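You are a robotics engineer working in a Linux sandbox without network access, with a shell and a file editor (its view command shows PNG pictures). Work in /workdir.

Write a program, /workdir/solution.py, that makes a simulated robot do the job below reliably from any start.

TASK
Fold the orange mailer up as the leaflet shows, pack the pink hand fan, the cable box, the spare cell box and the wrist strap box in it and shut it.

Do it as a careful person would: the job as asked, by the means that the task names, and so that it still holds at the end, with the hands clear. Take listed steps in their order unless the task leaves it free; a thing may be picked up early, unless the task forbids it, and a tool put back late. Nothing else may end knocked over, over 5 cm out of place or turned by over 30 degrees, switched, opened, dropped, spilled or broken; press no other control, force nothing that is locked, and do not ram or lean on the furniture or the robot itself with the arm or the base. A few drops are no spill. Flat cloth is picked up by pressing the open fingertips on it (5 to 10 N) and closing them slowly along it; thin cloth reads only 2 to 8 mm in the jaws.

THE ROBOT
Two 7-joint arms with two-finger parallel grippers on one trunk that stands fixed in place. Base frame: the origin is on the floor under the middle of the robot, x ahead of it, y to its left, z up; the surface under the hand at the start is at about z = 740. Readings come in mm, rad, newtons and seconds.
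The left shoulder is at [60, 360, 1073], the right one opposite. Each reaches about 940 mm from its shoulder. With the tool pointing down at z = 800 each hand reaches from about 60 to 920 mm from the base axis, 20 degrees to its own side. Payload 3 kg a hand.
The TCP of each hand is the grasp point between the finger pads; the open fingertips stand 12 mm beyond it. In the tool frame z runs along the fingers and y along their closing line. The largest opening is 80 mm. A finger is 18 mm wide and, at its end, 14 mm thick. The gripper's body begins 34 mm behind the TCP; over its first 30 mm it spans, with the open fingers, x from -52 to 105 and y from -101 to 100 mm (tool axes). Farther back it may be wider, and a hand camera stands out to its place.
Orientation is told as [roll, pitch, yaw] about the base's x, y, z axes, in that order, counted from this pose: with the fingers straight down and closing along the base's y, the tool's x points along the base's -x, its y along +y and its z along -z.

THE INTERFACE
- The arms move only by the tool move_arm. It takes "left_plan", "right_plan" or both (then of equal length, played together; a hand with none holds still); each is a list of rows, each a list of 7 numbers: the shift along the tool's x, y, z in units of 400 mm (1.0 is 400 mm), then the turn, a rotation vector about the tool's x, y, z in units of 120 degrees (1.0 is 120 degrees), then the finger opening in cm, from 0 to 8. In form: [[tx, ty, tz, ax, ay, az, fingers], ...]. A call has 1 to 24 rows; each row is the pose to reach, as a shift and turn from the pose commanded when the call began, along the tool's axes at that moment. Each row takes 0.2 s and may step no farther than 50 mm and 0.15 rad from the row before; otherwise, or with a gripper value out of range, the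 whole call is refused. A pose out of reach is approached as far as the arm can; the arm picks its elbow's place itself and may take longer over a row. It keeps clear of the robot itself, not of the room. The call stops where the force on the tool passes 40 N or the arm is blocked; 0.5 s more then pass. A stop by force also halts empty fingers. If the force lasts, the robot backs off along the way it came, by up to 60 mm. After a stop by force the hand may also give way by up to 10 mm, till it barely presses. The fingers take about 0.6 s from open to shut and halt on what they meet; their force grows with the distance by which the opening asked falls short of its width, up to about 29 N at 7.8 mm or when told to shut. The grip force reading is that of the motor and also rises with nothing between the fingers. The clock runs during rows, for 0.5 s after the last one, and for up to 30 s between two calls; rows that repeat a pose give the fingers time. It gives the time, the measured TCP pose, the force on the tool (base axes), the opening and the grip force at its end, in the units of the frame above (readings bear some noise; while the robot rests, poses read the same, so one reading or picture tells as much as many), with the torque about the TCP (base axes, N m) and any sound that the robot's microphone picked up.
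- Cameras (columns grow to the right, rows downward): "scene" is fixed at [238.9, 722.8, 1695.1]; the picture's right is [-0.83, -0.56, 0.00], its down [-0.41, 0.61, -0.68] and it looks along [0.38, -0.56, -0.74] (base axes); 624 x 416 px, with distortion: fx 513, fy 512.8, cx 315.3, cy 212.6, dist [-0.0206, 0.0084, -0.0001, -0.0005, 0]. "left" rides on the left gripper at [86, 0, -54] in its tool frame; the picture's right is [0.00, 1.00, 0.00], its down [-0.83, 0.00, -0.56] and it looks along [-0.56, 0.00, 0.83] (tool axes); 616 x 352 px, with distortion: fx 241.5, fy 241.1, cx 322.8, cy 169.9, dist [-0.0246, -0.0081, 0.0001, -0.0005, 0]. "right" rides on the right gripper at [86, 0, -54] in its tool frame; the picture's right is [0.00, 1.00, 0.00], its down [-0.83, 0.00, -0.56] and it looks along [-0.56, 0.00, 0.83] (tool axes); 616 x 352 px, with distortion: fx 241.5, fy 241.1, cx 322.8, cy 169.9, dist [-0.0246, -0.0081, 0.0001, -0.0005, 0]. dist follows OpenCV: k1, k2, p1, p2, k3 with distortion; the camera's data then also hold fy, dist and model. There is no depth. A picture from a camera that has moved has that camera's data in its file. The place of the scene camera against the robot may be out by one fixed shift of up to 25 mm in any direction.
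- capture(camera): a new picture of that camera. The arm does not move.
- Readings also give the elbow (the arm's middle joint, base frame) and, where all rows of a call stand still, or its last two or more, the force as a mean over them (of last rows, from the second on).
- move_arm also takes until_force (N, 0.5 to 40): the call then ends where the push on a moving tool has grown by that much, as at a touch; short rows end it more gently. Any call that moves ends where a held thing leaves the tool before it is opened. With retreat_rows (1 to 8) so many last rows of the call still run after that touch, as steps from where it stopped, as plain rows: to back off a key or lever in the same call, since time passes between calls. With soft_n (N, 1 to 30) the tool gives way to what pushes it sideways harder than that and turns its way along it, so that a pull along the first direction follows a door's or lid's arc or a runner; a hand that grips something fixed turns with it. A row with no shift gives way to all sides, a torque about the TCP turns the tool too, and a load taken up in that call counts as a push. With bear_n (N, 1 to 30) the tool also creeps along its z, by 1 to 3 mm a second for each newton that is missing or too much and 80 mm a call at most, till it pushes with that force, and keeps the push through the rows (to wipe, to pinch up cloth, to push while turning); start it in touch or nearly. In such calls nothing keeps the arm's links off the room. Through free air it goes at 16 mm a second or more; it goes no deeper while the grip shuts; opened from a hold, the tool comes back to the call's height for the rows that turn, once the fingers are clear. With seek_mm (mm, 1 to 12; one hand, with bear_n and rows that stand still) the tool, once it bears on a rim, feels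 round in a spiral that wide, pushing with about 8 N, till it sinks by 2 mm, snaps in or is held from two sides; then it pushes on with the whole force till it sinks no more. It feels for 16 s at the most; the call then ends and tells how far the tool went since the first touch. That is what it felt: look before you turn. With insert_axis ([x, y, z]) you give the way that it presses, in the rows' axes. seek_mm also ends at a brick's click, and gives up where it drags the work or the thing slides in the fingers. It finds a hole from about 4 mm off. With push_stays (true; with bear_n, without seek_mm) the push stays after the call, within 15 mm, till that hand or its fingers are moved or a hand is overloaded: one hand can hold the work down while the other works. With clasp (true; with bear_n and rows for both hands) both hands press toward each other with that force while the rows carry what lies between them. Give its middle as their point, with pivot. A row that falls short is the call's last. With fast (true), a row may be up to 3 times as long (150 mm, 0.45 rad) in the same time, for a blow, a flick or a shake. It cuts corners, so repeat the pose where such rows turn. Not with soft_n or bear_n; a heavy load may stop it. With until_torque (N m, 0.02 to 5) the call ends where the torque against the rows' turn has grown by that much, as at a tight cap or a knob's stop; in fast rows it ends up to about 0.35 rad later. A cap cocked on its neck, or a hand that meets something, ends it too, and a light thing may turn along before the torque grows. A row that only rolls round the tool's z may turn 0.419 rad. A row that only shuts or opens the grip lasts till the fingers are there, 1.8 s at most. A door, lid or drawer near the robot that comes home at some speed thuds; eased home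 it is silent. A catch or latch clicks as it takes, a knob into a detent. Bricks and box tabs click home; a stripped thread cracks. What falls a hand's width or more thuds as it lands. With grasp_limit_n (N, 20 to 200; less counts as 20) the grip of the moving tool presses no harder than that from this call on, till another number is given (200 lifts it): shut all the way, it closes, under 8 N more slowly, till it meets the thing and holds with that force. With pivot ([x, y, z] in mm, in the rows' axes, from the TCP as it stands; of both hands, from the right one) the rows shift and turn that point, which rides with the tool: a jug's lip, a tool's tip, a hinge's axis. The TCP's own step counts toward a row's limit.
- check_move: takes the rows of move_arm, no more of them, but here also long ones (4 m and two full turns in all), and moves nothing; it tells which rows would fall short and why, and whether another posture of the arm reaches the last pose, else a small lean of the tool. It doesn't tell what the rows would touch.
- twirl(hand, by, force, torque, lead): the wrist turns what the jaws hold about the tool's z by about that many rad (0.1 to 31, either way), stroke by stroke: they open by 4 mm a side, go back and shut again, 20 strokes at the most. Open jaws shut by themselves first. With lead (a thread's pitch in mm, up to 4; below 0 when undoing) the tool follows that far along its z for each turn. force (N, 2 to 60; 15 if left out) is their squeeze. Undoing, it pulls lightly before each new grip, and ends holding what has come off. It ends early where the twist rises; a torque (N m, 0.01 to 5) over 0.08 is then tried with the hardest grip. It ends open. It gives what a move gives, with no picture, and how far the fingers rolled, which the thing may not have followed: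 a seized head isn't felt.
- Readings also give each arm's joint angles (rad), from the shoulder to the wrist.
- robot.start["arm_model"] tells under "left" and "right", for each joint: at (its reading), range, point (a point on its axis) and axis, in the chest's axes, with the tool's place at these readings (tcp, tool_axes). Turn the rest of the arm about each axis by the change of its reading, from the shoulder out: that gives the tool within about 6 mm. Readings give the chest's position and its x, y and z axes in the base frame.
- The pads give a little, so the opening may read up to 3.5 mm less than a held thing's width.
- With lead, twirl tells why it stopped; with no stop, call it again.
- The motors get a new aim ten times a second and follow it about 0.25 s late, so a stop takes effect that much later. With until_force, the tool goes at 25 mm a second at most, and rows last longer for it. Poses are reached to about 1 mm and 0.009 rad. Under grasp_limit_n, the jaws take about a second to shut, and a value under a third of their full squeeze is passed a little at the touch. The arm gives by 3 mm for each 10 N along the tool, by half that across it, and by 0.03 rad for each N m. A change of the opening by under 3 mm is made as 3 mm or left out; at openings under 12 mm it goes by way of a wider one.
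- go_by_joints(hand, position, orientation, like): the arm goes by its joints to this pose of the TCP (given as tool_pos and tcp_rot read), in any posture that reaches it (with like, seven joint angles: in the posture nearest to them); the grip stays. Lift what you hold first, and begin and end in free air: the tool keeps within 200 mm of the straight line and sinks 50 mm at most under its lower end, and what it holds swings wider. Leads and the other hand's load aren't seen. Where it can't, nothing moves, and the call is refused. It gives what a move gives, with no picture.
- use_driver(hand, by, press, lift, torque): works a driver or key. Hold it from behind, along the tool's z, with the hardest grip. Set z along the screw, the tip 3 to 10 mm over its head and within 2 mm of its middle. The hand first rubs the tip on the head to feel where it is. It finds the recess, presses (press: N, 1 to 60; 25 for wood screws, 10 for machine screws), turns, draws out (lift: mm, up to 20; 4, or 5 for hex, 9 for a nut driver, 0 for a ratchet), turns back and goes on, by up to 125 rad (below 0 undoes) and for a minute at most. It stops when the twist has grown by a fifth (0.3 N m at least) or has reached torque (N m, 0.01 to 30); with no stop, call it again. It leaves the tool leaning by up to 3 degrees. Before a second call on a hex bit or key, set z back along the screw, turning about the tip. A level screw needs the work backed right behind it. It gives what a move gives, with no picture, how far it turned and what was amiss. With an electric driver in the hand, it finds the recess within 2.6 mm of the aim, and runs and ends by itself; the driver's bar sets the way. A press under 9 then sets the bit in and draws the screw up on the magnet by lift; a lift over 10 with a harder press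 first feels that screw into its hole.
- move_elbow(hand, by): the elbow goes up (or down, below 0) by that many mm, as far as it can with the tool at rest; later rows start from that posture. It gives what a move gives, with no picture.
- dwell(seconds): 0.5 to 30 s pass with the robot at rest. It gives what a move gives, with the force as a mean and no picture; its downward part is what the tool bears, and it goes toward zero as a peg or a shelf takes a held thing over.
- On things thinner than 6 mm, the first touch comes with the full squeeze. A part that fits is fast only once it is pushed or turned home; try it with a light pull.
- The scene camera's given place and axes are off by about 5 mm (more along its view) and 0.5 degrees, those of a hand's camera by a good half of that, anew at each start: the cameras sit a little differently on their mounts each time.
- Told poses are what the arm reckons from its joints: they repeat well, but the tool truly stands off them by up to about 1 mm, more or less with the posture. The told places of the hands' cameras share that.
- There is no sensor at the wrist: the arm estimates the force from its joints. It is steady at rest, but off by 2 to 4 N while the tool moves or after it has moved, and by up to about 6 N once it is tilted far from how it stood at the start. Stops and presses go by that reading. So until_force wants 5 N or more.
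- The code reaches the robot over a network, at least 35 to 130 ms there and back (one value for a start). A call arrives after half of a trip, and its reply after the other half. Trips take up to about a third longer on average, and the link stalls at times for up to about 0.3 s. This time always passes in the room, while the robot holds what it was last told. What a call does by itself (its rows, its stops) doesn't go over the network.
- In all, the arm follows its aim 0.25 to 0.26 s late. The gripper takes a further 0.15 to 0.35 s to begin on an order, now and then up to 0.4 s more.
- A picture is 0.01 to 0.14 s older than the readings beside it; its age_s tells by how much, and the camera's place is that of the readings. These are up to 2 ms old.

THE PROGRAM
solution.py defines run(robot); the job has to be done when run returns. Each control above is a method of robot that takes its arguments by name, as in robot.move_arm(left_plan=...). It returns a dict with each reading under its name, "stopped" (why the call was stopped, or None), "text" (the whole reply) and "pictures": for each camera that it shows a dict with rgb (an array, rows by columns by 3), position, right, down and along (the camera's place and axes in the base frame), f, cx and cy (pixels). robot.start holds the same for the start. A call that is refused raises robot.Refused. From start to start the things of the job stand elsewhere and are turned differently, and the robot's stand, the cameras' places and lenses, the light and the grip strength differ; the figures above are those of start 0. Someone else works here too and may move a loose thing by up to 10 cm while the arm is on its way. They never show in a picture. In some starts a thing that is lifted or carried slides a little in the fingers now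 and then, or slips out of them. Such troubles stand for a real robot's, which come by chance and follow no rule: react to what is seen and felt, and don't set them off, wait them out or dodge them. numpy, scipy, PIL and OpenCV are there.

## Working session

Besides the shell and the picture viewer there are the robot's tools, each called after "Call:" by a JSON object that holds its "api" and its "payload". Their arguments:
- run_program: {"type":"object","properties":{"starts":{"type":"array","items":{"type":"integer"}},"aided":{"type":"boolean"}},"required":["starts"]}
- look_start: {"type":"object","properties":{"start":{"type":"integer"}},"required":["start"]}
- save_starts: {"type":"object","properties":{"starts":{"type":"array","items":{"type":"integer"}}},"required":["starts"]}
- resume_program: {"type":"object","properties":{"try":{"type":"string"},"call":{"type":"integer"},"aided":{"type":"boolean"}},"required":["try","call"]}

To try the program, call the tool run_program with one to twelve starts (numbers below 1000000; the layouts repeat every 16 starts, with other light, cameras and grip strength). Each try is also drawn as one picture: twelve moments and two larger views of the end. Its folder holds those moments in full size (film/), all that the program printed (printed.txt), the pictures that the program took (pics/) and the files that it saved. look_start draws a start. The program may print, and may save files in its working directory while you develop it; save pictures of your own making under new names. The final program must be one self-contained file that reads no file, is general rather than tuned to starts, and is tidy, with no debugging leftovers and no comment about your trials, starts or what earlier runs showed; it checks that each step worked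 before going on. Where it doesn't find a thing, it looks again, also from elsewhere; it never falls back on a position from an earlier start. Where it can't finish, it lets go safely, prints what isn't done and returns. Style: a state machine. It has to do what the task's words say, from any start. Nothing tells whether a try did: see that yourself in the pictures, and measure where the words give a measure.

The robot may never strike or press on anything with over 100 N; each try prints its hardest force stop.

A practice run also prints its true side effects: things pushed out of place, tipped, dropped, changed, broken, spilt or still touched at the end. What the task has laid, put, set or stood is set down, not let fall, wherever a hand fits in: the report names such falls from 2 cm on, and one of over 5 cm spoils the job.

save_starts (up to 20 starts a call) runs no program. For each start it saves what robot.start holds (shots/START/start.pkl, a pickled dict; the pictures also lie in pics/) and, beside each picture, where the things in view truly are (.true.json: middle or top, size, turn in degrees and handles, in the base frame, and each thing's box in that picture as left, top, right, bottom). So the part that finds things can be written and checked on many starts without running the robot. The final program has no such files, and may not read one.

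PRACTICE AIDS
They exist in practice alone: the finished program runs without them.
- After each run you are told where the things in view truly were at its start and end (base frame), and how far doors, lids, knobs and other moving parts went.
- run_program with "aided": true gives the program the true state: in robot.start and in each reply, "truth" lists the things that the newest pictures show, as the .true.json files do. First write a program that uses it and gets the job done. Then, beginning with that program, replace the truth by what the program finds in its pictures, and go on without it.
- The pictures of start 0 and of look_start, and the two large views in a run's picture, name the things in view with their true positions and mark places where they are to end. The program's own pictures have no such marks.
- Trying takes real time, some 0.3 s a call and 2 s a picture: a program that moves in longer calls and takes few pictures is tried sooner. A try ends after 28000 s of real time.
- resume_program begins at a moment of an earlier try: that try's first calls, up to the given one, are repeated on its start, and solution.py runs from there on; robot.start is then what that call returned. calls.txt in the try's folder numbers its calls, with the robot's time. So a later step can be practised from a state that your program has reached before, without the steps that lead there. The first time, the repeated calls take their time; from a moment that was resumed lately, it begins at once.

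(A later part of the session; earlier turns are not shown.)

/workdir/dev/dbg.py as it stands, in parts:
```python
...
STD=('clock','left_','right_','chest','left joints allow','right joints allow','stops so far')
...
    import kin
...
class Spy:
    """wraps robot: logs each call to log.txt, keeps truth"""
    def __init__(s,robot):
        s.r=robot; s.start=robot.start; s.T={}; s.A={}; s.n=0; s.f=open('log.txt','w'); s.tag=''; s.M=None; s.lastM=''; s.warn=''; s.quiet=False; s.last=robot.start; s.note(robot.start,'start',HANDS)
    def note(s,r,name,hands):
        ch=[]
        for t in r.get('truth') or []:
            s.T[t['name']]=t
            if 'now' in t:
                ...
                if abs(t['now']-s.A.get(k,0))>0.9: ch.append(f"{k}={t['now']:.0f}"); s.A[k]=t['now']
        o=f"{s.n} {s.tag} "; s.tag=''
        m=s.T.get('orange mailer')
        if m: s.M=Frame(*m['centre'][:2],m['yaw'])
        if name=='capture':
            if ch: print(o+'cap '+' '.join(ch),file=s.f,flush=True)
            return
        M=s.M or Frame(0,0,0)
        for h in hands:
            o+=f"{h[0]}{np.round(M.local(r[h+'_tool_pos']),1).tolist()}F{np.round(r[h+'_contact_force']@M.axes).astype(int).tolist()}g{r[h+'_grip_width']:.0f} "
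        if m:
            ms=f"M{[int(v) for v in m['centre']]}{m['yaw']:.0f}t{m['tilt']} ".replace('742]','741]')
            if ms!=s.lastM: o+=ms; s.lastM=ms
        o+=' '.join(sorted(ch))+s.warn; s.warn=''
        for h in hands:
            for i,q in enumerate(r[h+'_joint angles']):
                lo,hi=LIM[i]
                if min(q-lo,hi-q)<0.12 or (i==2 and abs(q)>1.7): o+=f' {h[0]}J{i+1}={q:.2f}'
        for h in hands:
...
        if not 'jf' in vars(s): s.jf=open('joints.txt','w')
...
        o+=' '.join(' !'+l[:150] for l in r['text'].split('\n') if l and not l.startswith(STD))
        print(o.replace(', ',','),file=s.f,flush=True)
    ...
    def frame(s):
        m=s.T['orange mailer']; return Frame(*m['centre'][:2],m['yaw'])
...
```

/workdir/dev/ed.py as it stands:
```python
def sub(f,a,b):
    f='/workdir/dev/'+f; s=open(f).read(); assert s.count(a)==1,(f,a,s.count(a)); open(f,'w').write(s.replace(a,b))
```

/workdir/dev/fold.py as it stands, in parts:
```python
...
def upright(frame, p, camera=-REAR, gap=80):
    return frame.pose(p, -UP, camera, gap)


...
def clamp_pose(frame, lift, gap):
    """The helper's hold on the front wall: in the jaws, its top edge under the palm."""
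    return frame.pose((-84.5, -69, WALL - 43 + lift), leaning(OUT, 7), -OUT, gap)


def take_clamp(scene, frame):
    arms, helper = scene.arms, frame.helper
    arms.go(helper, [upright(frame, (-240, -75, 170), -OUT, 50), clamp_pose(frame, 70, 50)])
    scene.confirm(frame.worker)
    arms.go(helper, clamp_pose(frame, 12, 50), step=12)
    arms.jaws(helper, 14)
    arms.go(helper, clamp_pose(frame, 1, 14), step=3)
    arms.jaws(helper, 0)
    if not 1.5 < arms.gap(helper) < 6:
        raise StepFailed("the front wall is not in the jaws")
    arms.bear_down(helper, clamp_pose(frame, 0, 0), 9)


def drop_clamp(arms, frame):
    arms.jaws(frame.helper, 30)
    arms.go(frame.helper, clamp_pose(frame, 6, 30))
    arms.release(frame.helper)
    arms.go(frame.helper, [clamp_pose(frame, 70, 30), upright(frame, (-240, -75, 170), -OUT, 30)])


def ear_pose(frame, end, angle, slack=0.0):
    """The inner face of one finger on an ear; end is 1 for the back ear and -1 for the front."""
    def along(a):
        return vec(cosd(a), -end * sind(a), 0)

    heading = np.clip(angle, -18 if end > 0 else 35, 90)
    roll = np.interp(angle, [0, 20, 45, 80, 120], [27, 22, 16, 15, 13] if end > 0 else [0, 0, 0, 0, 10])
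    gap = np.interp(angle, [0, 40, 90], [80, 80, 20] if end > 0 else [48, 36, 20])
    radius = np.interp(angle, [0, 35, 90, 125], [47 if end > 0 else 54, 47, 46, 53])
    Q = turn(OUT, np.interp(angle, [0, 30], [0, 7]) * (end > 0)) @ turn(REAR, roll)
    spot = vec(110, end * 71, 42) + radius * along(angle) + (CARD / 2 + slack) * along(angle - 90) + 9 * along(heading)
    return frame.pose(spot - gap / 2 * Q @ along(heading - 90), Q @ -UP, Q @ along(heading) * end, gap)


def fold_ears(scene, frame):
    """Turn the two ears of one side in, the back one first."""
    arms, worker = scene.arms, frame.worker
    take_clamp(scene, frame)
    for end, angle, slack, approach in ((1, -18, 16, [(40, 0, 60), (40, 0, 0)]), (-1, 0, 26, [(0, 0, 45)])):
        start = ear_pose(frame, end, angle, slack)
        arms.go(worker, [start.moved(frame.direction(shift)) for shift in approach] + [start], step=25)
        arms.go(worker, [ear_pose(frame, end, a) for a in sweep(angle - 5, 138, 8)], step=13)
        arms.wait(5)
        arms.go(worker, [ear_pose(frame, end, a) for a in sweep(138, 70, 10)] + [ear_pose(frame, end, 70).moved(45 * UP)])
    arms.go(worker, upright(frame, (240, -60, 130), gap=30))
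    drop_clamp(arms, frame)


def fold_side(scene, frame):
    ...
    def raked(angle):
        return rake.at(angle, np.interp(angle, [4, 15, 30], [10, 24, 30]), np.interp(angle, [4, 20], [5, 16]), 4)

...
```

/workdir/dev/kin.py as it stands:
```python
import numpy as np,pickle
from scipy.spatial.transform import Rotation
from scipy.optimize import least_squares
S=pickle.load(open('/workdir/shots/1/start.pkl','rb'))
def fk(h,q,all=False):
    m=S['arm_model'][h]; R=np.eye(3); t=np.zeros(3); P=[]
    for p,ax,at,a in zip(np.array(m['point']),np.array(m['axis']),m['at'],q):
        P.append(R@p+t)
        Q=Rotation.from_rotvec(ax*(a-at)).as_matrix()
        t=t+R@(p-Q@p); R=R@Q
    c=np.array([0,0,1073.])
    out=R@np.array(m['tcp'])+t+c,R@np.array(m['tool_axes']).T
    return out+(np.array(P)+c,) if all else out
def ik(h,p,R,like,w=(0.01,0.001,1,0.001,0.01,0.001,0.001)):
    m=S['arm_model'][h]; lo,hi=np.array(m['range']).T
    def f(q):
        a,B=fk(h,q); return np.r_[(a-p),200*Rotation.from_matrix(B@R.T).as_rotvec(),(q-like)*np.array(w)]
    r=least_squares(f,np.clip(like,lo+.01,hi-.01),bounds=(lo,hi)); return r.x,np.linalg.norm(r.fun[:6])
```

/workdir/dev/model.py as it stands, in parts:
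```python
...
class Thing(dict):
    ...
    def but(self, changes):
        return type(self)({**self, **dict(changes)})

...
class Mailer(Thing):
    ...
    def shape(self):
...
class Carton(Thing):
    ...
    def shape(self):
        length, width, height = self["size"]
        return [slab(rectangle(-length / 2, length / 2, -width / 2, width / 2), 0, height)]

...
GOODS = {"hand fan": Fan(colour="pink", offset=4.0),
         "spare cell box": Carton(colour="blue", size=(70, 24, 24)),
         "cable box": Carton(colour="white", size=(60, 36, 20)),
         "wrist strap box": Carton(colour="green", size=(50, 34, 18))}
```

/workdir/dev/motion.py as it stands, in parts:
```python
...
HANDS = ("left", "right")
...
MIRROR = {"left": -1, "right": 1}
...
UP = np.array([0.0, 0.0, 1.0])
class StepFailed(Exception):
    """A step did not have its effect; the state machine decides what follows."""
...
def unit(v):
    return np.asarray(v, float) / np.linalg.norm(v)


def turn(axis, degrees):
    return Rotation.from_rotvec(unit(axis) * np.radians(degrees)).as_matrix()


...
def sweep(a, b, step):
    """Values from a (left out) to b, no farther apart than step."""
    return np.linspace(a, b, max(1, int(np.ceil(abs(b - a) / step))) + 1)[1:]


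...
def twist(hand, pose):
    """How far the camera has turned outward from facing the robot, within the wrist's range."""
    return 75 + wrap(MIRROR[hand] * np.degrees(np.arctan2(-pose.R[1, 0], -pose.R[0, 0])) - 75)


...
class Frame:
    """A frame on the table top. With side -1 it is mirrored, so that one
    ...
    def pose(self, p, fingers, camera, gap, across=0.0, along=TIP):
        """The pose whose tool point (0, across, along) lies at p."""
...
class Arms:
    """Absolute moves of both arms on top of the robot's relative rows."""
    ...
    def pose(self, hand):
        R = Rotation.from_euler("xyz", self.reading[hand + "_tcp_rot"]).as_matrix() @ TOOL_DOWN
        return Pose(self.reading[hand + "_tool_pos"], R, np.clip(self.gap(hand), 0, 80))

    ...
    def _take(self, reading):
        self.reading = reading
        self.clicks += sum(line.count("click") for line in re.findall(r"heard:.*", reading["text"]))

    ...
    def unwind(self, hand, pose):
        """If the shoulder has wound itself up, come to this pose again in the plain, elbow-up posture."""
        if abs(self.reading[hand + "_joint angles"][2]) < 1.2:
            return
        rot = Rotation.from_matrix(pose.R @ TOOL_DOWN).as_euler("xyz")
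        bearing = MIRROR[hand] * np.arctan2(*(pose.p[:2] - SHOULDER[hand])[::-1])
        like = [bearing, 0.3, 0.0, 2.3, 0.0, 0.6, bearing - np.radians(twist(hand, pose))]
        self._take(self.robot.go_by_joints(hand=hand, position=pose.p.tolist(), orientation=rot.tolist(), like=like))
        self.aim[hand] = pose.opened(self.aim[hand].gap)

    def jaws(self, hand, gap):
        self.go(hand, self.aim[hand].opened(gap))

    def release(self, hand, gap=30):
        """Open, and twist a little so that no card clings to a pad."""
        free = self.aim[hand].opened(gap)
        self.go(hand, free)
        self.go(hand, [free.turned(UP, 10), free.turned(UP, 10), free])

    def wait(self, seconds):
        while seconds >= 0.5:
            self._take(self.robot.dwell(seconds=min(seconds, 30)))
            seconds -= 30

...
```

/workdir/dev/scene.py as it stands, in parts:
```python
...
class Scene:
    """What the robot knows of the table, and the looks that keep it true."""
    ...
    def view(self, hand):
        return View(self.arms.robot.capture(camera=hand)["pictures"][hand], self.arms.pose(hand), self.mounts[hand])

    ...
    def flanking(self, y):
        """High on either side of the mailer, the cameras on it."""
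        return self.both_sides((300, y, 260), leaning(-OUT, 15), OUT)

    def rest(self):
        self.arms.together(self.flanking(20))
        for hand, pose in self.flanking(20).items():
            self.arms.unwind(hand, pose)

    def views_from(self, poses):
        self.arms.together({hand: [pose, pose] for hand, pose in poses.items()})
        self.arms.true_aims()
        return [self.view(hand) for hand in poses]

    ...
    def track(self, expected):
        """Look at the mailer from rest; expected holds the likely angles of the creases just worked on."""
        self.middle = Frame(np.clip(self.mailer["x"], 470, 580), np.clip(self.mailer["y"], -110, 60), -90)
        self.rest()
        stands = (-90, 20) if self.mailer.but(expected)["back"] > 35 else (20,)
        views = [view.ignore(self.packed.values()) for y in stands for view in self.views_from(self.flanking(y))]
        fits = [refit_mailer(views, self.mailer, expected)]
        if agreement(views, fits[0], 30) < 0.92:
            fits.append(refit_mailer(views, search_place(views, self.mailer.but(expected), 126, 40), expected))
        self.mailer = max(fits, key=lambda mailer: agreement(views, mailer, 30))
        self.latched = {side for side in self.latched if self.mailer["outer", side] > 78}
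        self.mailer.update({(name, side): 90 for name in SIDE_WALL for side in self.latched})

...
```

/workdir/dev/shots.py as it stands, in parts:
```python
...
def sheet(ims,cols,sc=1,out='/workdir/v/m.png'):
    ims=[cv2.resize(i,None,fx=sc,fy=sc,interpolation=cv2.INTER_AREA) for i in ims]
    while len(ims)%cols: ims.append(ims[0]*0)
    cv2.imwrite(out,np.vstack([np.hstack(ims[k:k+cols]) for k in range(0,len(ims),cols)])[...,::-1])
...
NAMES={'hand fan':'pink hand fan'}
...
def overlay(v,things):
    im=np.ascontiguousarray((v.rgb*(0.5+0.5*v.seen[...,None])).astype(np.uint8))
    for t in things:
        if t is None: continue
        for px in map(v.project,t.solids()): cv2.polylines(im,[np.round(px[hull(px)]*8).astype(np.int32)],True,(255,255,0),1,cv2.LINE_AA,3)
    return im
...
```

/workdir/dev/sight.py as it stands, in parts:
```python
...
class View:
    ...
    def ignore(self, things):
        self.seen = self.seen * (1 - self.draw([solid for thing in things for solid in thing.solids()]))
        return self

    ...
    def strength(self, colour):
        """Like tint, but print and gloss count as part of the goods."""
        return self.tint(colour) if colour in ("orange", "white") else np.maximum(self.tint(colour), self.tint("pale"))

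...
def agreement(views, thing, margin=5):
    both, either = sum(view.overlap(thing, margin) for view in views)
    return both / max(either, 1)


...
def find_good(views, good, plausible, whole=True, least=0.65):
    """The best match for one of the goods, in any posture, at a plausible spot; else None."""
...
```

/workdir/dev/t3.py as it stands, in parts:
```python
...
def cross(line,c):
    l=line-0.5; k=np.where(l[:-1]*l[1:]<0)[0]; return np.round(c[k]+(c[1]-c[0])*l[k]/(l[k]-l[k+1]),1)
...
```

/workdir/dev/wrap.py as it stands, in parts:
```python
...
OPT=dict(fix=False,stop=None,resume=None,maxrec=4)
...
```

```bash
cd /workdir/dev
python - <<'E'
from ed import sub
sub('dbg.py',"""        o+=' '.join(' !'+l[:150]""","""        for h in hands:
            w=swivel(r,h)
            if abs(w)>12: o+=f' {h[0]}sw{w:.0f}'
        if not hasattr(s,'jf'): s.jf=open('joints.txt','w')
        print(s.n,*[f"{h[0]} {np.round(r[h+'_joint angles'],2).tolist()} {swivel(r,h):.0f}" for h in HANDS],file=s.jf,flush=True)
        o+=' '.join(' !'+l[:150]""".replace("hasattr(s,'jf')","'jf' in vars(s)"))
sub('dbg.py','class Spy:','''def swivel(r,h):
    "elbow's angle out of the upright plane through shoulder and wrist; >0 outward"
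    import kin
    P=kin.fk(h,r[h+'_joint angles'],True)[2]; a=unit(P[4]-P[0]); e=P[3]-P[0]; side=unit(np.cross(a,UP))*MIRROR[h]; up=unit(UP-a*a[2])
    return np.degrees(np.arctan2(e@side,e@up))
class Spy:''')
sub('dbg.py',"or (i==2 and abs(q)>1.2)","or (i==2 and abs(q)>1.7)")
E
cat > ../solution.py <<'E'
import sys
sys.path.insert(0,'/workdir/dev')
from wrap import run,OPT
import motion,dbg
OPT.update(resume=('068_start50',224),maxrec=0)
go=motion.Arms.go; N=[0]
def g(self,hand,path,**o):
    if isinstance(path,list) and len(path)==15 and not N[0]:
        N[0]=1
        for p in path: go(self,hand,p,**o)
        raise motion.StepFailed('end')
    return go(self,hand,path,**o)
motion.Arms.go=g
E
```

```text
(no output)
```

Call:
{"api": "resume_program", "payload": {"try": "068_start50", "call": 224, "aided": true}}

```text
start 50: the program ran to its end; ended at 486 s after 27 calls; force stops 0; side effects: sample box front is still touched; sample box left inner is still touched; sample box right roll is still touched; picture: runs/069_start50/film.png
truly, at the start (base frame, mm): orange mailer middle [527.0, -2.0, 741.0], turned -83.0 degrees; pink hand fan middle [553.0, 292.0, 765.0], turned 5.0 degrees; orange mailer inside top [531.0, -2.0, 743.0], turned -83.0 degrees; cable box middle [605.0, -384.0, 750.0], turned 115.0 degrees; spare cell box middle [510.0, -324.0, 752.0], turned -164.0 degrees; wrist strap box middle [711.0, -302.0, 749.0], turned 172.0 degrees; orange mailer left outer wall middle [509.0, 148.0, 741.0], turned to 0.0 degrees (shut 90.0, open 0.0); orange mailer left wall top middle [503.0, 188.0, 741.0], turned to 0.0 degrees (shut 90.0, open 0.0); orange mailer right inner wall middle [556.0, -232.0, 741.0], turned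 to 0.0 degrees (shut 90.0, open 0.0); orange mailer right front ear middle [441.0, -155.0, 741.0], turned to -0.0 degrees (shut 90.0, open 0.0); orange mailer left inner wall middle [498.0, 228.0, 741.0], turned to 0.0 degrees (shut 90.0, open 0.0); orange mailer left front ear middle [405.0, 125.0, 741.0], turned to -0.0 degrees (shut 90.0, open 0.0); orange mailer right wall top middle [551.0, -192.0, 741.0], turned to 0.0 degrees (shut 90.0, open 0.0); orange mailer left back ear middle [614.0, 151.0, 741.0], turned to 0.0 degrees (shut 90.0, open 0.0); orange mailer right outer wall middle [546.0, -152.0, 741.0], turned to 0.0 degrees (shut 90.0, open 0.0); orange mailer front wall middle [422.0, -15.0, 741.0], turned to 0.0 degrees (shut 90.0, open 0.0)
truly, at the end (base frame, mm): orange mailer middle [500.0, 27.0, 742.0], turned -91.0 degrees; pink hand fan middle [649.0, 387.0, 765.0], turned -21.0 degrees; orange mailer inside top [504.0, 27.0, 743.0], turned -91.0 degrees; spare cell box middle [510.0, -324.0, 752.0], turned -164.0 degrees; wrist strap box middle [711.0, -302.0, 749.0], turned 172.0 degrees; orange mailer left inner wall middle [503.0, 206.0, 839.0], turned to 8.3 degrees (shut 90.0, open 0.0); orange mailer right front ear middle [460.0, -83.0, 778.0], turned to 89.6 degrees (shut 90.0, open 0.0); orange mailer right inner wall middle [499.0, -79.0, 780.0], turned to 91.0 degrees (shut 90.0, open 0.0); orange mailer right outer wall middle [499.0, -87.0, 779.0], turned to 89.6 degrees (shut 90.0, open 0.0); orange mailer left wall top middle [503.0, 191.0, 801.0], turned to 12.0 degrees (shut 90.0, open 0.0); orange mailer right wall top middle [499.0, -83.0, 817.0], turned to 88.4 degrees (shut 90.0, open 0.0); orange mailer front wall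 middle [431.0, 28.0, 779.0], turned to 88.9 degrees (shut 90.0, open 0.0); orange mailer left lid wing middle [578.0, 156.0, 885.0], turned to 0.1 degrees (shut 90.0, open 0.0); orange mailer left outer wall middle [503.0, 165.0, 770.0], turned to 48.9 degrees (shut 90.0, open 0.0); orange mailer left front ear middle [464.0, 140.0, 778.0], turned to 86.2 degrees (shut 90.0, open 0.0); orange mailer left back ear middle [542.0, 139.0, 779.0], turned to 84.7 degrees (shut 90.0, open 0.0)
truly, parts that move: orange mailer left outer wall turns from 90 (shut) to 0 (open) degrees: 0 at the start, 0 to 48.9 on the way, 48.9 at the end; orange mailer left wall top turns from 90 (shut) to 0 (open) degrees: 0 at the start, 0 to 17.3 on the way, 12 at the end; orange mailer right inner wall turns from 90 (shut) to 0 (open) degrees: 0 at the start, 0 to 119.5 on the way, 91 at the end; orange mailer right front ear turns from 90 (shut) to 0 (open) degrees: -0 at the start, -21.4 to 139 on the way, 89.6 at the end; orange mailer left inner wall turns from 90 (shut) to 0 (open) degrees: 0 at the start, 0 to 13.8 on the way, 8.3 at the end; orange mailer left front ear turns from 90 (shut) to 0 (open) degrees: -0 at the start, -21.4 to 138.9 on the way, 86.2 at the end; orange mailer right wall top turns from 90 (shut) to 0 (open) degrees: 0 at the start, 0 to 89.3 on the way, 88.4 at the end; orange mailer left back ear turns from 90 (shut) to 0 (open) degrees: 0 at the start, -21.5 to 136.8 on the way, 84.7 at the end
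FAIL lock_side(-1) end
```

```bash
cd /workdir; dev/l 24 | cut -c1-130; sed -n '1,3p;8,10p' runs/069*/joints.txt
```

```text
runs/069_start50
229  r[87.7,-67.4,45.6]F[0,-1,3]g14 
230  r[87.6,-68.5,45.6]F[0,-1,4]g3 M[500,28,741]-91t0 
231  r[87.7,-68.5,45.5]F[-1,0,27]g3 
232  l[-287.7,-2.6,51.3]F[0,0,2]g50 
233  l[-288.2,-1.5,18.2]F[-1,-1,0]g50 
234  l[-287.1,-1.3,12.2]F[-1,-2,9]g50 
235  l[-281.2,-0.6,12.6]F[-9,2,1]g50 
236  l[-280.2,-1.2,19.4]F[-9,0,2]g50 M[500,27,741]-91t0 Lin=6 Ltop=6
237  l[-280.0,-1.8,22.1]F[-5,2,0]g50 
238  l[-279.2,-1.9,26.8]F[-4,2,0]g50 Lin=7 Lout=2 Ltop=7
239  l[-277.8,-1.9,31.7]F[-6,2,0]g50 Lin=8 Ltop=9
240  l[-275.7,-1.6,36.9]F[-7,2,0]g50 Lin=10 Ltop=11
241  l[-272.9,-1.5,42.0]F[-7,1,0]g50 Lin=12 Lout=3 Ltop=12
242  l[-270.2,-1.8,46.4]F[-6,0,1]g50 Lin=14 Lout=4 Ltop=14
243  l[-266.2,-2.0,51.7]F[-6,-1,0]g50 Lin=12 Lout=9
244  l[-263.0,-1.6,58.6]F[-4,0,0]g50 Lout=12 Ltop=12
245  l[-256.7,-1.7,70.0]F[-3,1,0]g50 Lout=17
246  l[-249.9,-2.0,80.8]F[-2,0,0]g50 Lout=21 Ltop=14
247  l[-242.4,-2.0,91.1]F[-3,1,0]g50 Lfe=82 Lin=14 Lout=24 Ltop=15
248  l[-233.1,-2.6,101.3]F[-2,0,-2]g50 M[501,27,741]-91t0 Lout=28 Ltop=17
249  l[-224.5,-1.8,111.2]F[-1,0,0]g50 M[500,27,741]-91t0 Lin=10 Lout=37 Ltop=14
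250  l[-214.7,-1.4,119.3]F[-1,-1,0]g50 Lin=9 Lout=43 Ltop=13
251  l[-202.9,-1.5,126.5]F[-2,0,0]g50 Lout=49
## FAIL lock_side(-1): end
0 l [0.48, -0.2, -0.48, 2.44, 0.22, 0.89, -1.71] 6 r [0.8, -0.22, -0.69, 2.45, 0.17, 0.84, -1.56] 8
225 l [0.48, -0.2, -0.48, 2.44, 0.22, 0.89, -1.71] 6 r [0.92, 0.19, -0.22, 2.52, 0.36, 0.38, -1.18] -2
227 l [0.48, -0.2, -0.48, 2.44, 0.22, 0.89, -1.71] 6 r [0.88, 0.36, -0.14, 2.48, 0.56, 0.26, -1.34] -3
232 l [0.53, 0.35, -0.35, 2.54, 0.43, 0.3, -1.79] -7 r [0.85, 0.39, -0.1, 2.47, 0.59, 0.22, -1.38] -2
233 l [0.43, 0.45, -0.24, 2.5, 0.5, 0.23, -1.9] -6 r [0.85, 0.39, -0.1, 2.47, 0.59, 0.22, -1.38] -2
234 l [0.42, 0.47, -0.22, 2.5, 0.51, 0.21, -1.91] -6 r [0.85, 0.39, -0.1, 2.47, 0.59, 0.22, -1.38] -2
```

```bash
cd /workdir; ls runs/066_start34/film | tail -4; python - <<'E'
import cv2,glob
im=cv2.imread('/workdir/runs/066_start34/film.png'); print(im.shape); h=im.shape[0]; cv2.imwrite('/workdir/v/m.png',im[int(h*0.6):])
E
tail -n 16 runs/069*/joints.txt | awk 'NR%3==1' | cut -c1-58
```

```text
08_178s.png
09_219s.png
10_267s.png
11_305s.png
(1000, 1280, 3)
236 l [0.13, 0.43, 0.03, 2.49, 0.68, 0.25, -2.08] 1 r [0.8
239 l [-0.03, 0.4, 0.14, 2.47, 0.88, 0.37, -2.32] 3 r [0.8
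242 l [-0.1, 0.36, 0.18, 2.47, 0.95, 0.48, -2.4] 4 r [0.86
245 l [-0.12, 0.3, 0.2, 2.48, 0.98, 0.56, -2.41] 3 r [0.86
248 l [-0.09, 0.22, 0.22, 2.5, 0.95, 0.59, -2.31] 3 r [0.8
251 l [-0.05, 0.15, 0.24, 2.51, 0.94, 0.61, -2.22] 2 r [0.
```

View /workdir/v/m.png

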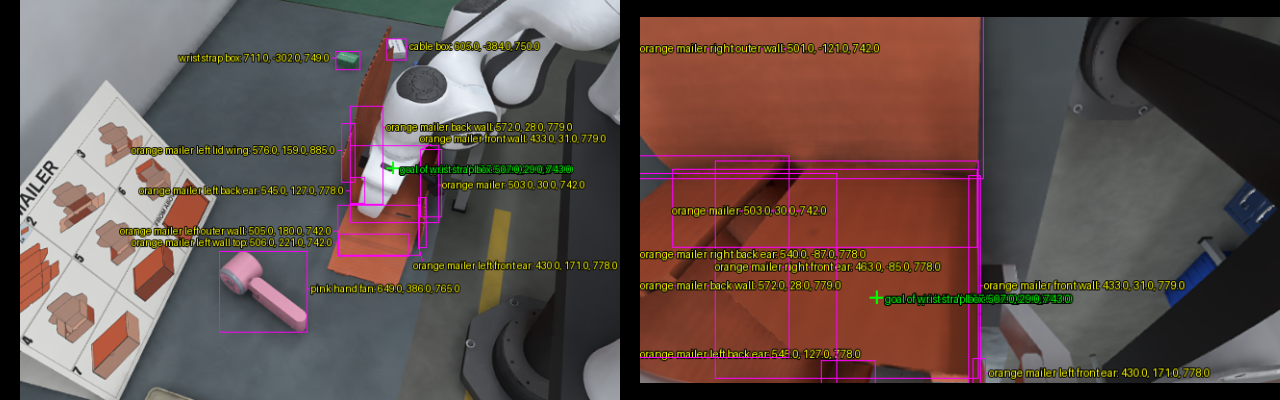

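```bash
cd /workdir/dev; cat > arm.py <<'E'
from job import *
import kin
from scipy.optimize import least_squares
def chain(h,q):
    m=kin.S['arm_model'][h]; R=np.eye(3); t=np.zeros(3); P=[];A=[]
    for p,ax,at,a in zip(np.array(m['point']),np.array(m['axis']),m['at'],q):
        P.append(R@p+t+[0,0,1073]); A.append(R@ax); Q=Rotation.from_rotvec(ax*(a-at)).as_matrix(); t=t+R@(p-Q@p); R=R@Q
    return np.array(P),np.array(A)
SG={h:np.sign(chain(h,[0,.3,0,2.3,0,.6,0])[1][5][1])*MIRROR[h] for h in HANDS}
def balls(h,q):
    P,A=chain(h,q); W=P[4]; y=A[5]*SG[h]; z=A[4]*np.sign(A[4]@(W-P[3])); p,R=kin.fk(h,q); J7=p-210*R[:,2]
    L=[(W+y*75,55),(W+y*40,55),(W,52),(W-y*15,48),((W+J7)/2,50),(J7,48),(J7-R[:,2]*20,46)]+[(W+y*85-z*d,32) for d in(50,90,130,170)]+[(W+y*20-z*d,58) for d in(210,260)]
    return np.array([c for c,_ in L]),np.array([r for _,r in L])
def gap(ql,qr):
    (a,r),(b,s)=balls('left',ql),balls('right',qr); D=np.linalg.norm(a[:,None]-b,axis=2)-r[:,None]-s; return D.min(),np.unravel_index(D.argmin(),D.shape)
def sw(h,q):
    P=chain(h,q)[0]; a=unit(P[4]-P[0]); e=P[3]-P[0]; return np.degrees(np.arctan2(e@unit(np.cross(a,UP))*MIRROR[h],e@unit(UP-a*a[2])))
def iks(h,pose,s):
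    b=MIRROR[h]*np.arctan2(*(pose.p[:2]-SHOULDER[h])[::-1]); like=np.array([b-s/40,.4,s/40,2.4,0,.4,b-np.radians(twist(h,pose))])
    def f(q):
        a,B=kin.fk(h,q); return np.r_[a-pose.p,200*Rotation.from_matrix(B@pose.R.T).as_rotvec(),sw(h,q)-s,0.01*(q-like)]
    return least_squares(f,like).x
def hand(frame,x,z,gap,roll=0.,pitch=5.):
    Q=turn(OUT,pitch)@turn(REAR,roll); return frame.pose(vec(x,0,z)-Q@OUT*gap/2,Q@-UP,Q@-REAR,gap)
if __name__=='__main__':
    qr=[1.141,0.433,-0.363,2.424,0.85,0.305,-1.548]
    for ql in([1.314,0.583,-0.728,2.356,1.189,0.375,-0.951],[1.44,0.663,-0.845,2.339,1.269,0.449,-0.826],[1.428,0.66,-0.813,2.304,1.361,0.454,-0.604],[0.963,0.454,-0.412,2.403,0.946,0.243,-1.019]): print(round(gap(ql,qr)[0]),[int(i) for i in gap(ql,qr)[1]],round(sw('left',ql)),round(sw('right',qr)))
    for x,y in((440,0),(500,27)):
      fr=Frame(x,y,-90,-1)
      for nm,p in(('ear60',ear_pose(fr,1,60)),('ear138',ear_pose(fr,1,138)),('fear138',ear_pose(fr,-1,138)),('over',hand(fr,64,85,34,10)),('roll',hand(fr,115.5,52,60,6))):
        o=f'{x} {nm:8s}'
        for s,c in((-8,-3),(0,0),(0,15),(15,0),(15,15),(25,25)):
            ql,qr=iks('left',p,s),iks('right',clamp_pose(fr,0,0),c); o+=f' | {gap(ql,qr)[0]:4.0f} ({ql[4]:.1f},{ql[5]:.2f})'
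        print(o)
      print(np.round(ql,2),np.round(qr,2))
E
python arm.py
```

```text
4 [0, 0] -22 -9
0 [10, 9] -28 -9
-2 [11, 10] -27 -9
9 [0, 0] -10 -9
440 ear60    |   48 (1.4,0.26) |   58 (1.3,0.14) |   78 (1.3,0.14) |   58 (0.4,-0.07) |  123 (0.4,-0.07) |  196 (-1.4,0.17)
440 ear138   |    2 (1.2,0.22) |    7 (0.9,0.11) |   32 (0.9,0.11) |  121 (-0.9,0.10) |  137 (-0.9,0.10) |  137 (-1.2,0.25)
440 fear138  |  -33 (1.0,0.31) |  -13 (0.7,0.20) |   53 (0.7,0.20) |   78 (-0.6,0.18) |  120 (-0.6,0.18) |  120 (-1.0,0.31)
440 over     |  -25 (0.8,0.28) |    0 (0.4,0.20) |   71 (0.4,0.20) |   76 (-0.6,0.25) |  114 (-0.6,0.25) |  114 (-1.0,0.37)
440 roll     |  -21 (0.8,0.22) |   22 (0.2,0.14) |   96 (0.2,0.14) |  112 (-0.9,0.26) |  131 (-0.9,0.26) |  131 (-1.1,0.40)
[-0.46  0.56  0.9   2.47 -1.14  0.4   1.41] [-0.42  0.56  0.87  2.58 -1.18  0.33 -0.06]
500 ear60    |   63 (1.3,0.31) |   70 (1.1,0.20) |   80 (1.1,0.20) |  118 (-0.4,0.04) |  174 (-0.4,0.04) |  196 (-1.0,0.18)
500 ear138   |   18 (1.0,0.28) |   23 (0.8,0.18) |   34 (0.8,0.18) |   93 (-0.6,0.14) |  137 (-0.6,0.14) |  137 (-1.0,0.27)
500 fear138  |  -14 (0.9,0.36) |    3 (0.6,0.27) |   50 (0.6,0.27) |   67 (-0.4,0.24) |  120 (-0.4,0.24) |  120 (-0.8,0.35)
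500 over     |   -8 (0.7,0.34) |   11 (0.4,0.27) |   59 (0.4,0.27) |   68 (-0.5,0.29) |  114 (-0.5,0.29) |  114 (-0.9,0.40)
500 roll     |   -4 (0.7,0.28) |   28 (0.2,0.21) |   82 (0.2,0.21) |  102 (-0.7,0.29) |  131 (-0.7,0.29) |  131 (-1.0,0.41)
[-0.47  0.6   0.84  2.37 -1.02  0.41  1.2 ] [-0.3   0.61  0.79  2.41 -0.97  0.38 -0.25]
```

```bash
cd /workdir/dev
cat > t9.py <<'E'
from arm import *
for x,y in((440,60),(440,-90),(500,0),(540,-90)):
  fr=Frame(x,y,-90,-1); h='right'
  for nm,p in(('a',upright(fr,(-240,-75,170),-OUT,50)),('b',upright(fr,(-200,-75,135),-OUT,50)),('c',clamp_pose(fr,90,50))):
    b=MIRROR[h]*np.arctan2(*(p.p[:2]-SHOULDER[h])[::-1]); like=vec(b,.3,0,2.3,0,.6,b-np.radians(twist(h,p)))+1.0*vec(-1.2,.3,1.0,0,-.9,0,.55)
    Q=[iks(h,p,s) for s in range(-4,40,2)]; q=min(Q,key=lambda q:np.linalg.norm(q-like)); q0=Q[2]; q0=kin.ik(h,p.p,p.R,vec(b,.3,0,2.3,0,.6,b-np.radians(twist(h,p))))[0]
    dev=max((kin.fk(h,q0+(q-q0)*t)[0]-p.p for t in np.linspace(0,1,11)),key=np.linalg.norm)
    print(x,y,nm,round(sw(h,q)),np.round(q,1),np.round(dev))
E
python t9.py
```

```text
440 60 a 38 [-1.5  0.7  1.9  2.8 -0.9  0.9 -0.4] [ -81.  -57. -126.]
440 60 b 38 [-1.2  0.7  1.7  2.7 -1.   0.8 -0.2] [ -67.  -46. -100.]
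440 60 c 28 [-0.7  0.5  1.3  2.5 -0.8  0.5 -0.2] [-27. -22. -62.]
440 -90 a 38 [-2.2  0.8  2.1  2.9 -0.9  0.9 -0.9] [-127.  -29. -132.]
440 -90 b 38 [-1.9  0.7  1.9  2.9 -1.   0.8 -0.7] [-108.  -32. -108.]
440 -90 c 38 [-1.4  0.7  1.6  2.8 -1.   0.6 -0.4] [-75. -39. -98.]
500 0 a 38 [-1.6  0.7  1.8  2.7 -0.9  0.9 -0.6] [ -78.  -29. -119.]
500 0 b 34 [-1.3  0.6  1.6  2.7 -0.9  0.8 -0.5] [-59. -25. -89.]
500 0 c 30 [-0.8  0.5  1.3  2.5 -0.8  0.6 -0.4] [-34. -18. -65.]
540 -90 a 36 [-1.8  0.6  1.8  2.6 -0.9  0.9 -0.9] [ -70.   -6. -110.]
540 -90 b 32 [-1.5  0.6  1.6  2.6 -0.9  0.7 -0.8] [-55.  -8. -83.]
540 -90 c 32 [-1.1  0.6  1.4  2.5 -0.8  0.6 -0.6] [-42. -13. -71.]
```

```bash
cd /workdir; cat > solution.py <<'E'
import sys
sys.path.insert(0,'/workdir/dev')
from job import *
from dbg import swivel
def run(robot):
    arms=Arms(robot); sc=Scene(arms); f=open('log.txt','w')
    def show(t,h): print(t,np.round(arms.reading[h+'_joint angles'],2).tolist(),round(swivel(arms.reading,h)),round(arms.reading[h+'_elbow'][2]),round(np.linalg.norm(arms.pose(h).p-arms.aim[h].p),1),file=f,flush=True)
    for x,y,s in((500,0,-1),(440,-90,-1),(440,-90,1)):
        fr=Frame(x,y,-90,s); h=fr.helper; sc.rest(); show('rest',h)
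        arms.go(h,[upright(fr,(-240,-75,170),-OUT,50),clamp_pose(fr,70,50)]); show('hover',h)
        arms.go(h,clamp_pose(fr,25,50),step=12); show('low',h)
        for by in(30,-15,-15):
            try: arms._take(robot.move_elbow(hand=h,by=by)); show(by,h)
            except robot.Refused as e: print(e,file=f)
        arms.go(h,[clamp_pose(fr,70,50),clamp_pose(fr,25,50)],step=12); show('moved',h)
        arms._take(robot.move_elbow(hand=h,by=60)); show('up',h)
E
```

```text
(no output)
```

Call:
{"api": "run_program", "payload": {"starts": [1], "aided": true}}

```text
start 1: the program ran to its end; ended at 46 s after 25 calls; force stops 0; side effects: none; picture: runs/070_start1/film.png
truly, at the start (base frame, mm): orange mailer middle [543.0, -7.0, 741.0], turned -86.0 degrees; pink hand fan middle [473.0, 368.0, 765.0], turned 31.0 degrees; orange mailer inside top [547.0, -7.0, 743.0], turned -86.0 degrees; cable box middle [439.0, -328.0, 750.0], turned -8.0 degrees; spare cell box middle [602.0, -362.0, 752.0], turned 18.0 degrees; wrist strap box middle [810.0, -205.0, 749.0], turned 50.0 degrees; orange mailer left outer wall middle [534.0, 144.0, 741.0], turned to 0.0 degrees (shut 90.0, open 0.0); orange mailer left back ear middle [639.0, 141.0, 741.0], turned to 0.0 degrees (shut 90.0, open 0.0); orange mailer left wall top middle [531.0, 185.0, 741.0], turned to 0.0 degrees (shut 90.0, open 0.0); orange mailer left inner wall middle [529.0, 225.0, 741.0], turned to 0.0 degrees (shut 90.0, open 0.0); orange mailer left front ear middle [429.0, 128.0, 741.0], turned to -0.0 degrees (shut 90.0, open 0.0); orange mailer left lid wing middle [747.0, 136.0, 741.0], turned to 0.0 degrees (shut 90.0, open 0.0); orange mailer back wall middle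 [649.0, 0.0, 741.0], turned to -0.0 degrees (shut 90.0, open 0.0); orange mailer front wall middle [437.0, -13.0, 741.0], turned to 0.0 degrees (shut 90.0, open 0.0); orange mailer lid middle [754.0, 6.0, 741.0], turned to -0.0 degrees (shut 90.0, open 0.0); orange mailer right inner wall middle [557.0, -239.0, 741.0], turned to 0.0 degrees (shut 90.0, open 0.0)
truly, at the end (base frame, mm): orange mailer middle [543.0, -7.0, 741.0], turned -86.0 degrees; pink hand fan middle [473.0, 368.0, 765.0], turned 31.0 degrees; orange mailer inside top [547.0, -7.0, 743.0], turned -86.0 degrees; cable box middle [439.0, -328.0, 750.0], turned -8.0 degrees; spare cell box middle [602.0, -362.0, 752.0], turned 18.0 degrees; wrist strap box middle [810.0, -205.0, 749.0], turned 50.0 degrees; orange mailer front wall middle [437.0, -13.0, 741.0], turned to 0.0 degrees (shut 90.0, open 0.0); orange mailer left front ear middle [429.0, 128.0, 741.0], turned to -0.0 degrees (shut 90.0, open 0.0); orange mailer right front ear middle [446.0, -154.0, 741.0], turned to -0.0 degrees (shut 90.0, open 0.0); orange mailer left outer wall middle [534.0, 144.0, 741.0], turned to 0.0 degrees (shut 90.0, open 0.0); orange mailer right outer wall middle [552.0, -158.0, 741.0], turned to -0.0 degrees (shut 90.0, open 0.0); orange mailer left wall top middle [531.0, 185.0, 741.0], turned to 0.0 degrees (shut 90.0, open 0.0); orange mailer right wall top middle [555.0, -198.0, 741.0], turned to 0.0 degrees (shut 90.0, open 0.0); orange mailer right inner wall middle [557.0, -239.0, 741.0], turned to 0.0 degrees (shut 90.0, open 0.0); orange mailer left inner wall middle [529.0, 225.0, 741.0], turned to 0.0 degrees (shut 90.0, open 0.0); orange mailer back wall middle [649.0, 0.0, 741.0], turned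 to -0.0 degrees (shut 90.0, open 0.0)
truly, parts that move: orange mailer left outer wall turns from 90 (shut) to 0 (open) degrees: 0 at the start, 0 to 0 on the way, 0 at the end; orange mailer left back ear turns from 90 (shut) to 0 (open) degrees: 0 at the start, 0 to 0 on the way, 0 at the end; orange mailer left wall top turns from 90 (shut) to 0 (open) degrees: 0 at the start, 0 to 0 on the way, 0 at the end; orange mailer left inner wall turns from 90 (shut) to 0 (open) degrees: 0 at the start, 0 to 0 on the way, 0 at the end; orange mailer left front ear turns from 90 (shut) to 0 (open) degrees: -0 at the start, -0 to -0 on the way, -0 at the end; orange mailer left lid wing turns from 90 (shut) to 0 (open) degrees: 0 at the start, 0 to 0 on the way, 0 at the end; orange mailer back wall turns from 90 (shut) to 0 (open) degrees: -0 at the start, -0 to -0 on the way, -0 at the end; orange mailer front wall turns from 90 (shut) to 0 (open) degrees: 0 at the start, 0 to 0 on the way, 0 at the end
```

```bash
cd /workdir; dev/l
```

```text
runs/070_start1
rest [0.21, -0.18, -0.16, 2.45, 0.3, 0.88, -1.72] 2 1398 0.9
hover [0.41, 0.15, 0.22, 2.57, 0.19, 0.35, -1.12] 2 1373 0.9
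low [0.41, 0.29, 0.21, 2.56, 0.17, 0.23, -1.12] 4 1353 0.3
30 [0.41, 0.29, 0.21, 2.56, 0.17, 0.23, -1.12] 3 1353 0.2
-15 [-0.13, 0.38, 0.64, 2.54, -0.46, 0.26, -0.66] 13 1343 0.4
-15 [-0.35, 0.46, 0.82, 2.51, -0.74, 0.33, -0.46] 19 1330 0.6
moved [-0.34, 0.46, 0.81, 2.51, -0.73, 0.33, -0.47] 19 1331 0.4
up [-0.06, 0.36, 0.59, 2.55, -0.36, 0.25, -0.74] 11 1345 0.2
rest [-0.78, -0.25, 0.81, 2.42, 0.55, 0.97, -1.9] -11 1393 0.7
hover [-0.6, -0.16, 1.25, 2.84, 0.74, 0.38, -1.62] -9 1389 0.5
low [-0.38, 0.18, 0.79, 2.86, -0.18, 0.11, -0.99] 8 1373 0.7
30 [-0.38, 0.18, 0.8, 2.86, -0.18, 0.11, -0.99] 8 1373 0.6
-15 [-0.7, 0.29, 0.97, 2.81, -0.77, 0.18, -0.56] 14 1362 0.6
-15 [-0.84, 0.39, 1.07, 2.78, -1.0, 0.26, -0.39] 20 1350 0.6
moved [-0.8, 0.36, 1.04, 2.79, -0.93, 0.24, -0.44] 18 1355 0.6
up [-0.53, 0.22, 0.88, 2.85, -0.44, 0.13, -0.81] 10 1370 0.4
rest [0.17, -0.18, -0.12, 2.44, 0.31, 0.88, -1.72] 1 1398 0.8
hover [0.45, 0.2, 0.39, 2.53, 0.02, 0.34, -0.75] 4 1368 0.9
low [0.5, 0.33, 0.32, 2.52, -0.08, 0.22, -0.7] 6 1346 0.5
30 [0.5, 0.33, 0.32, 2.52, -0.08, 0.22, -0.7] 6 1346 0.3
-15 [0.11, 0.41, 0.63, 2.48, -0.57, 0.28, -0.34] 14 1336 0.3
-15 [-0.07, 0.49, 0.78, 2.46, -0.79, 0.34, -0.18] 20 1324 0.3
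moved [-0.06, 0.49, 0.78, 2.46, -0.78, 0.34, -0.19] 19 1325 0.6
up [0.23, 0.38, 0.53, 2.5, -0.41, 0.25, -0.46] 11 1340 0.5
```

```bash
cd /workdir/dev
python - <<'E'
from ed import sub
sub('motion.py','''        """If the shoulder has wound itself up, come to this pose again in the plain, elbow-up posture."""
        if abs(self.reading[hand + "_joint angles"][2]) < 1.2:
''','''        """If the upper arm has wound itself round, come to this pose again in the plain posture,
        in which the elbow stands a little outward when the hand reaches down."""
        if 0 < self.reading[hand + "_joint angles"][2] < 0.6:
''')
sub('motion.py','like = [bearing, 0.3, 0.0, 2.3, 0.0, 0.6,','like = [bearing - 0.3, 0.0, 0.3, 2.4, 0.4, 0.9,')
sub('motion.py','''    def jaws(self, hand, gap):''','''    def swing_elbow(self, hand, by):
        """Lower an elbow that stands outward, which takes the forearm away from the other one, or raise it."""
        if np.prod(self.reading[hand + "_joint angles"][1:3]) > 0:
            self._take(self.robot.move_elbow(hand=hand, by=by))

    def jaws(self, hand, gap):''')
sub('fold.py','''    arms.jaws(helper, 14)
''','''    arms.swing_elbow(helper, -26)
    arms.jaws(helper, 14)
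''')
sub('fold.py','''    arms.release(frame.helper)
''','''    arms.release(frame.helper)
    arms.swing_elbow(frame.helper, 60)
''')
sub('scene.py','''        self.rest()
        stands = (-90, 20) if self.mailer.but(expected)["back"] > 35 else (20,)
        views = [view.ignore(self.packed.values()) for y in stands for view in self.views_from(self.flanking(y))]
''','''        views = self.views_from(self.flanking(-90)) if self.mailer.but(expected)["back"] > 35 else []
        self.rest()
        views = [view.ignore(self.packed.values()) for view in views + self.views_from(self.flanking(20))]
''')
sub('fold.py','''np.interp(angle, [0, 40, 90], [80, 80, 20] if end > 0 else [48, 36, 20])''','''np.interp(angle, [0, 40, 90], [80, 80, 18] if end > 0 else [48, 36, 18])''')
sub('fold.py','''sweep(angle - 5, 138, 8)], step=13)
        arms.wait(5)''','''sweep(angle - 5, 146, 8)], step=13)
        arms.wait(8)''')
sub('fold.py','sweep(138, 70, 10)] + [ear_pose(frame, end, 70)','sweep(146, 72, 10)] + [ear_pose(frame, end, 72)')
sub('fold.py','np.interp(angle, [4, 15, 30], [10, 24, 30]), np.interp(angle, [4, 20], [5, 16]), 4)','np.interp(angle, [4, 15, 40], [10, 25, 36]), np.interp(angle, [4, 20, 35], [5, 23, 28]), 4)')
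E
cat > t9.py <<'E'
from shots import *
ims=[]
for p in views('068_start63',lambda p:314<p['n']<=321 and p['expected'] is not None): ims.append(overlay(p['v'],[p['M']]))
P=views('068_start68',lambda p:306<p['n']<328 or p['n'] in (499,500))
for p in P:
    nm='cable box' if p['n']>490 else 'hand fan'
    v=p['v']; t=p['T'][NAMES.get(nm,nm)]; g=find_good([v],GOODS[nm],lambda q:np.linalg.norm(q[:2]-p['tool'][0][:2])<170,whole=False,least=0.3)
    print(p['n'],np.round(p['tool'][0]),t['centre'],t['yaw'],g and (round(g['x']),round(g['y']),round(g['yaw']),g.get('offset'),float(round(agreement([v],g,12),2))))
    if p in P[:3] or nm[0]=='c': ims.append(overlay(v,[g]))
    if nm[0]=='c': ims.append(np.dstack([(v.strength('white')*255).astype(np.uint8)]*3))
sheet(ims[:9],3,0.75)
E
sed -i 's/if p in P\[:3\]/if p["n"]<=P[2]["n"]/' t9.py; python t9.py; awk '$1+0>=489&&$1+0<=503' ../runs/068_start57/log.txt | cut -c1-130; grep "seen" ../runs/068_start57/log.txt | grep -o "hand.*\|spar.*\|cabl.*\|wris.*"
```

```text
310 [551. 353. 874.] [560.0, 343.0, 765.0] -30.0 (575, 333, 328, 4.0, 0.78)
313 [564. 344. 873.] [560.0, 343.0, 765.0] -30.0 (562, 342, 330, 4.0, 0.86)
316 [551. 353. 873.] [560.0, 343.0, 765.0] -30.0 (574, 334, 328, 4.0, 0.79)
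319 [563. 346. 873.] [560.0, 343.0, 765.0] -30.0 (563, 341, 330, 4.0, 0.85)
322 [552. 353. 873.] [560.0, 343.0, 765.0] -30.0 (575, 333, 328, 4.0, 0.78)
325 [564. 345. 873.] [560.0, 343.0, 765.0] -30.0 (562, 342, 330, 4.0, 0.85)
500 [463. 552. 867.] [355.0, -462.0, 750.0] -136.0 None
489  r[-27.4,108.2,207.2]F[0,-1,0]g0 
490  r[-28.1,-10.7,138.9]F[1,-1,4]g0 M[479,-50,741]-89t0 B=91 Lin=86 Ltop=95 Lw=88 lid=58
491  r[-27.6,-7.9,138.3]F[1,1,3]g78 M[477,-50,741]-89t1 
492  r[-28.9,-22.6,156.1]F[0,-1,1]g76 M[456,-51,741]-88t0 lid=51 tuck=58
493  r[-28.4,-52.0,134.4]F[1,-3,3]g47 M[491,-51,741]-90t0 Ltop=93 Rw=89 lid=66 tuck=84
494  r[-28.8,-64.2,115.2]F[-3,-3,2]g47 M[496,-52,741]-90t0 lid=75 tuck=75 rJ3=-1.24
495  r[-28.5,-77.2,128.2]F[0,1,0]g71 M[497,-52,741]-90t0 lid=69 tuck=46
496  r[-28.4,-82.7,93.9]F[3,-2,8]g70 M[496,-52,741]-90t0 lid=87 tuck=38
497  r[-28.4,-82.3,91.0]F[4,-4,21]g69 lid=88 tuck=15
498  l[-128.6,-29.0,80.0]F[2,-1,-2]g80 r[-28.6,-83.2,90.8]F[3,-4,20]g69 M[497,-52,741]-90t0 
499  r[-27.8,-83.8,113.4]F[-1,0,1]g70 lid=78 tuck=32
500  l[-302.0,-41.1,206.7]F[3,1,1]g80 r[-28.2,-84.3,192.8]F[-1,-2,-1]g70 lid=58
501  l[-305.6,-45.4,212.3]F[2,1,-2]g80 r[-28.2,-84.3,192.8]F[-1,-2,-1]g70 
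502  l[-309.1,1.9,271.9]F[2,0,-1]g80 r[298.6,2.6,272.2]F[-2,0,0]g80 
503  l[-309.5,-107.8,271.3]F[1,0,-1]g80 r[298.3,-108.2,271.3]F[-1,0,0]g80 
hand[-2, -23]
hand[-6, 27]
hand[-7, 27] spar[-74, -18]
hand[-7, 28] spar[-66, -21] cabl[-23, -24]
hand[-8, 28] wris[53, -29] spar[-67, -21] cabl[-24, -24]
```

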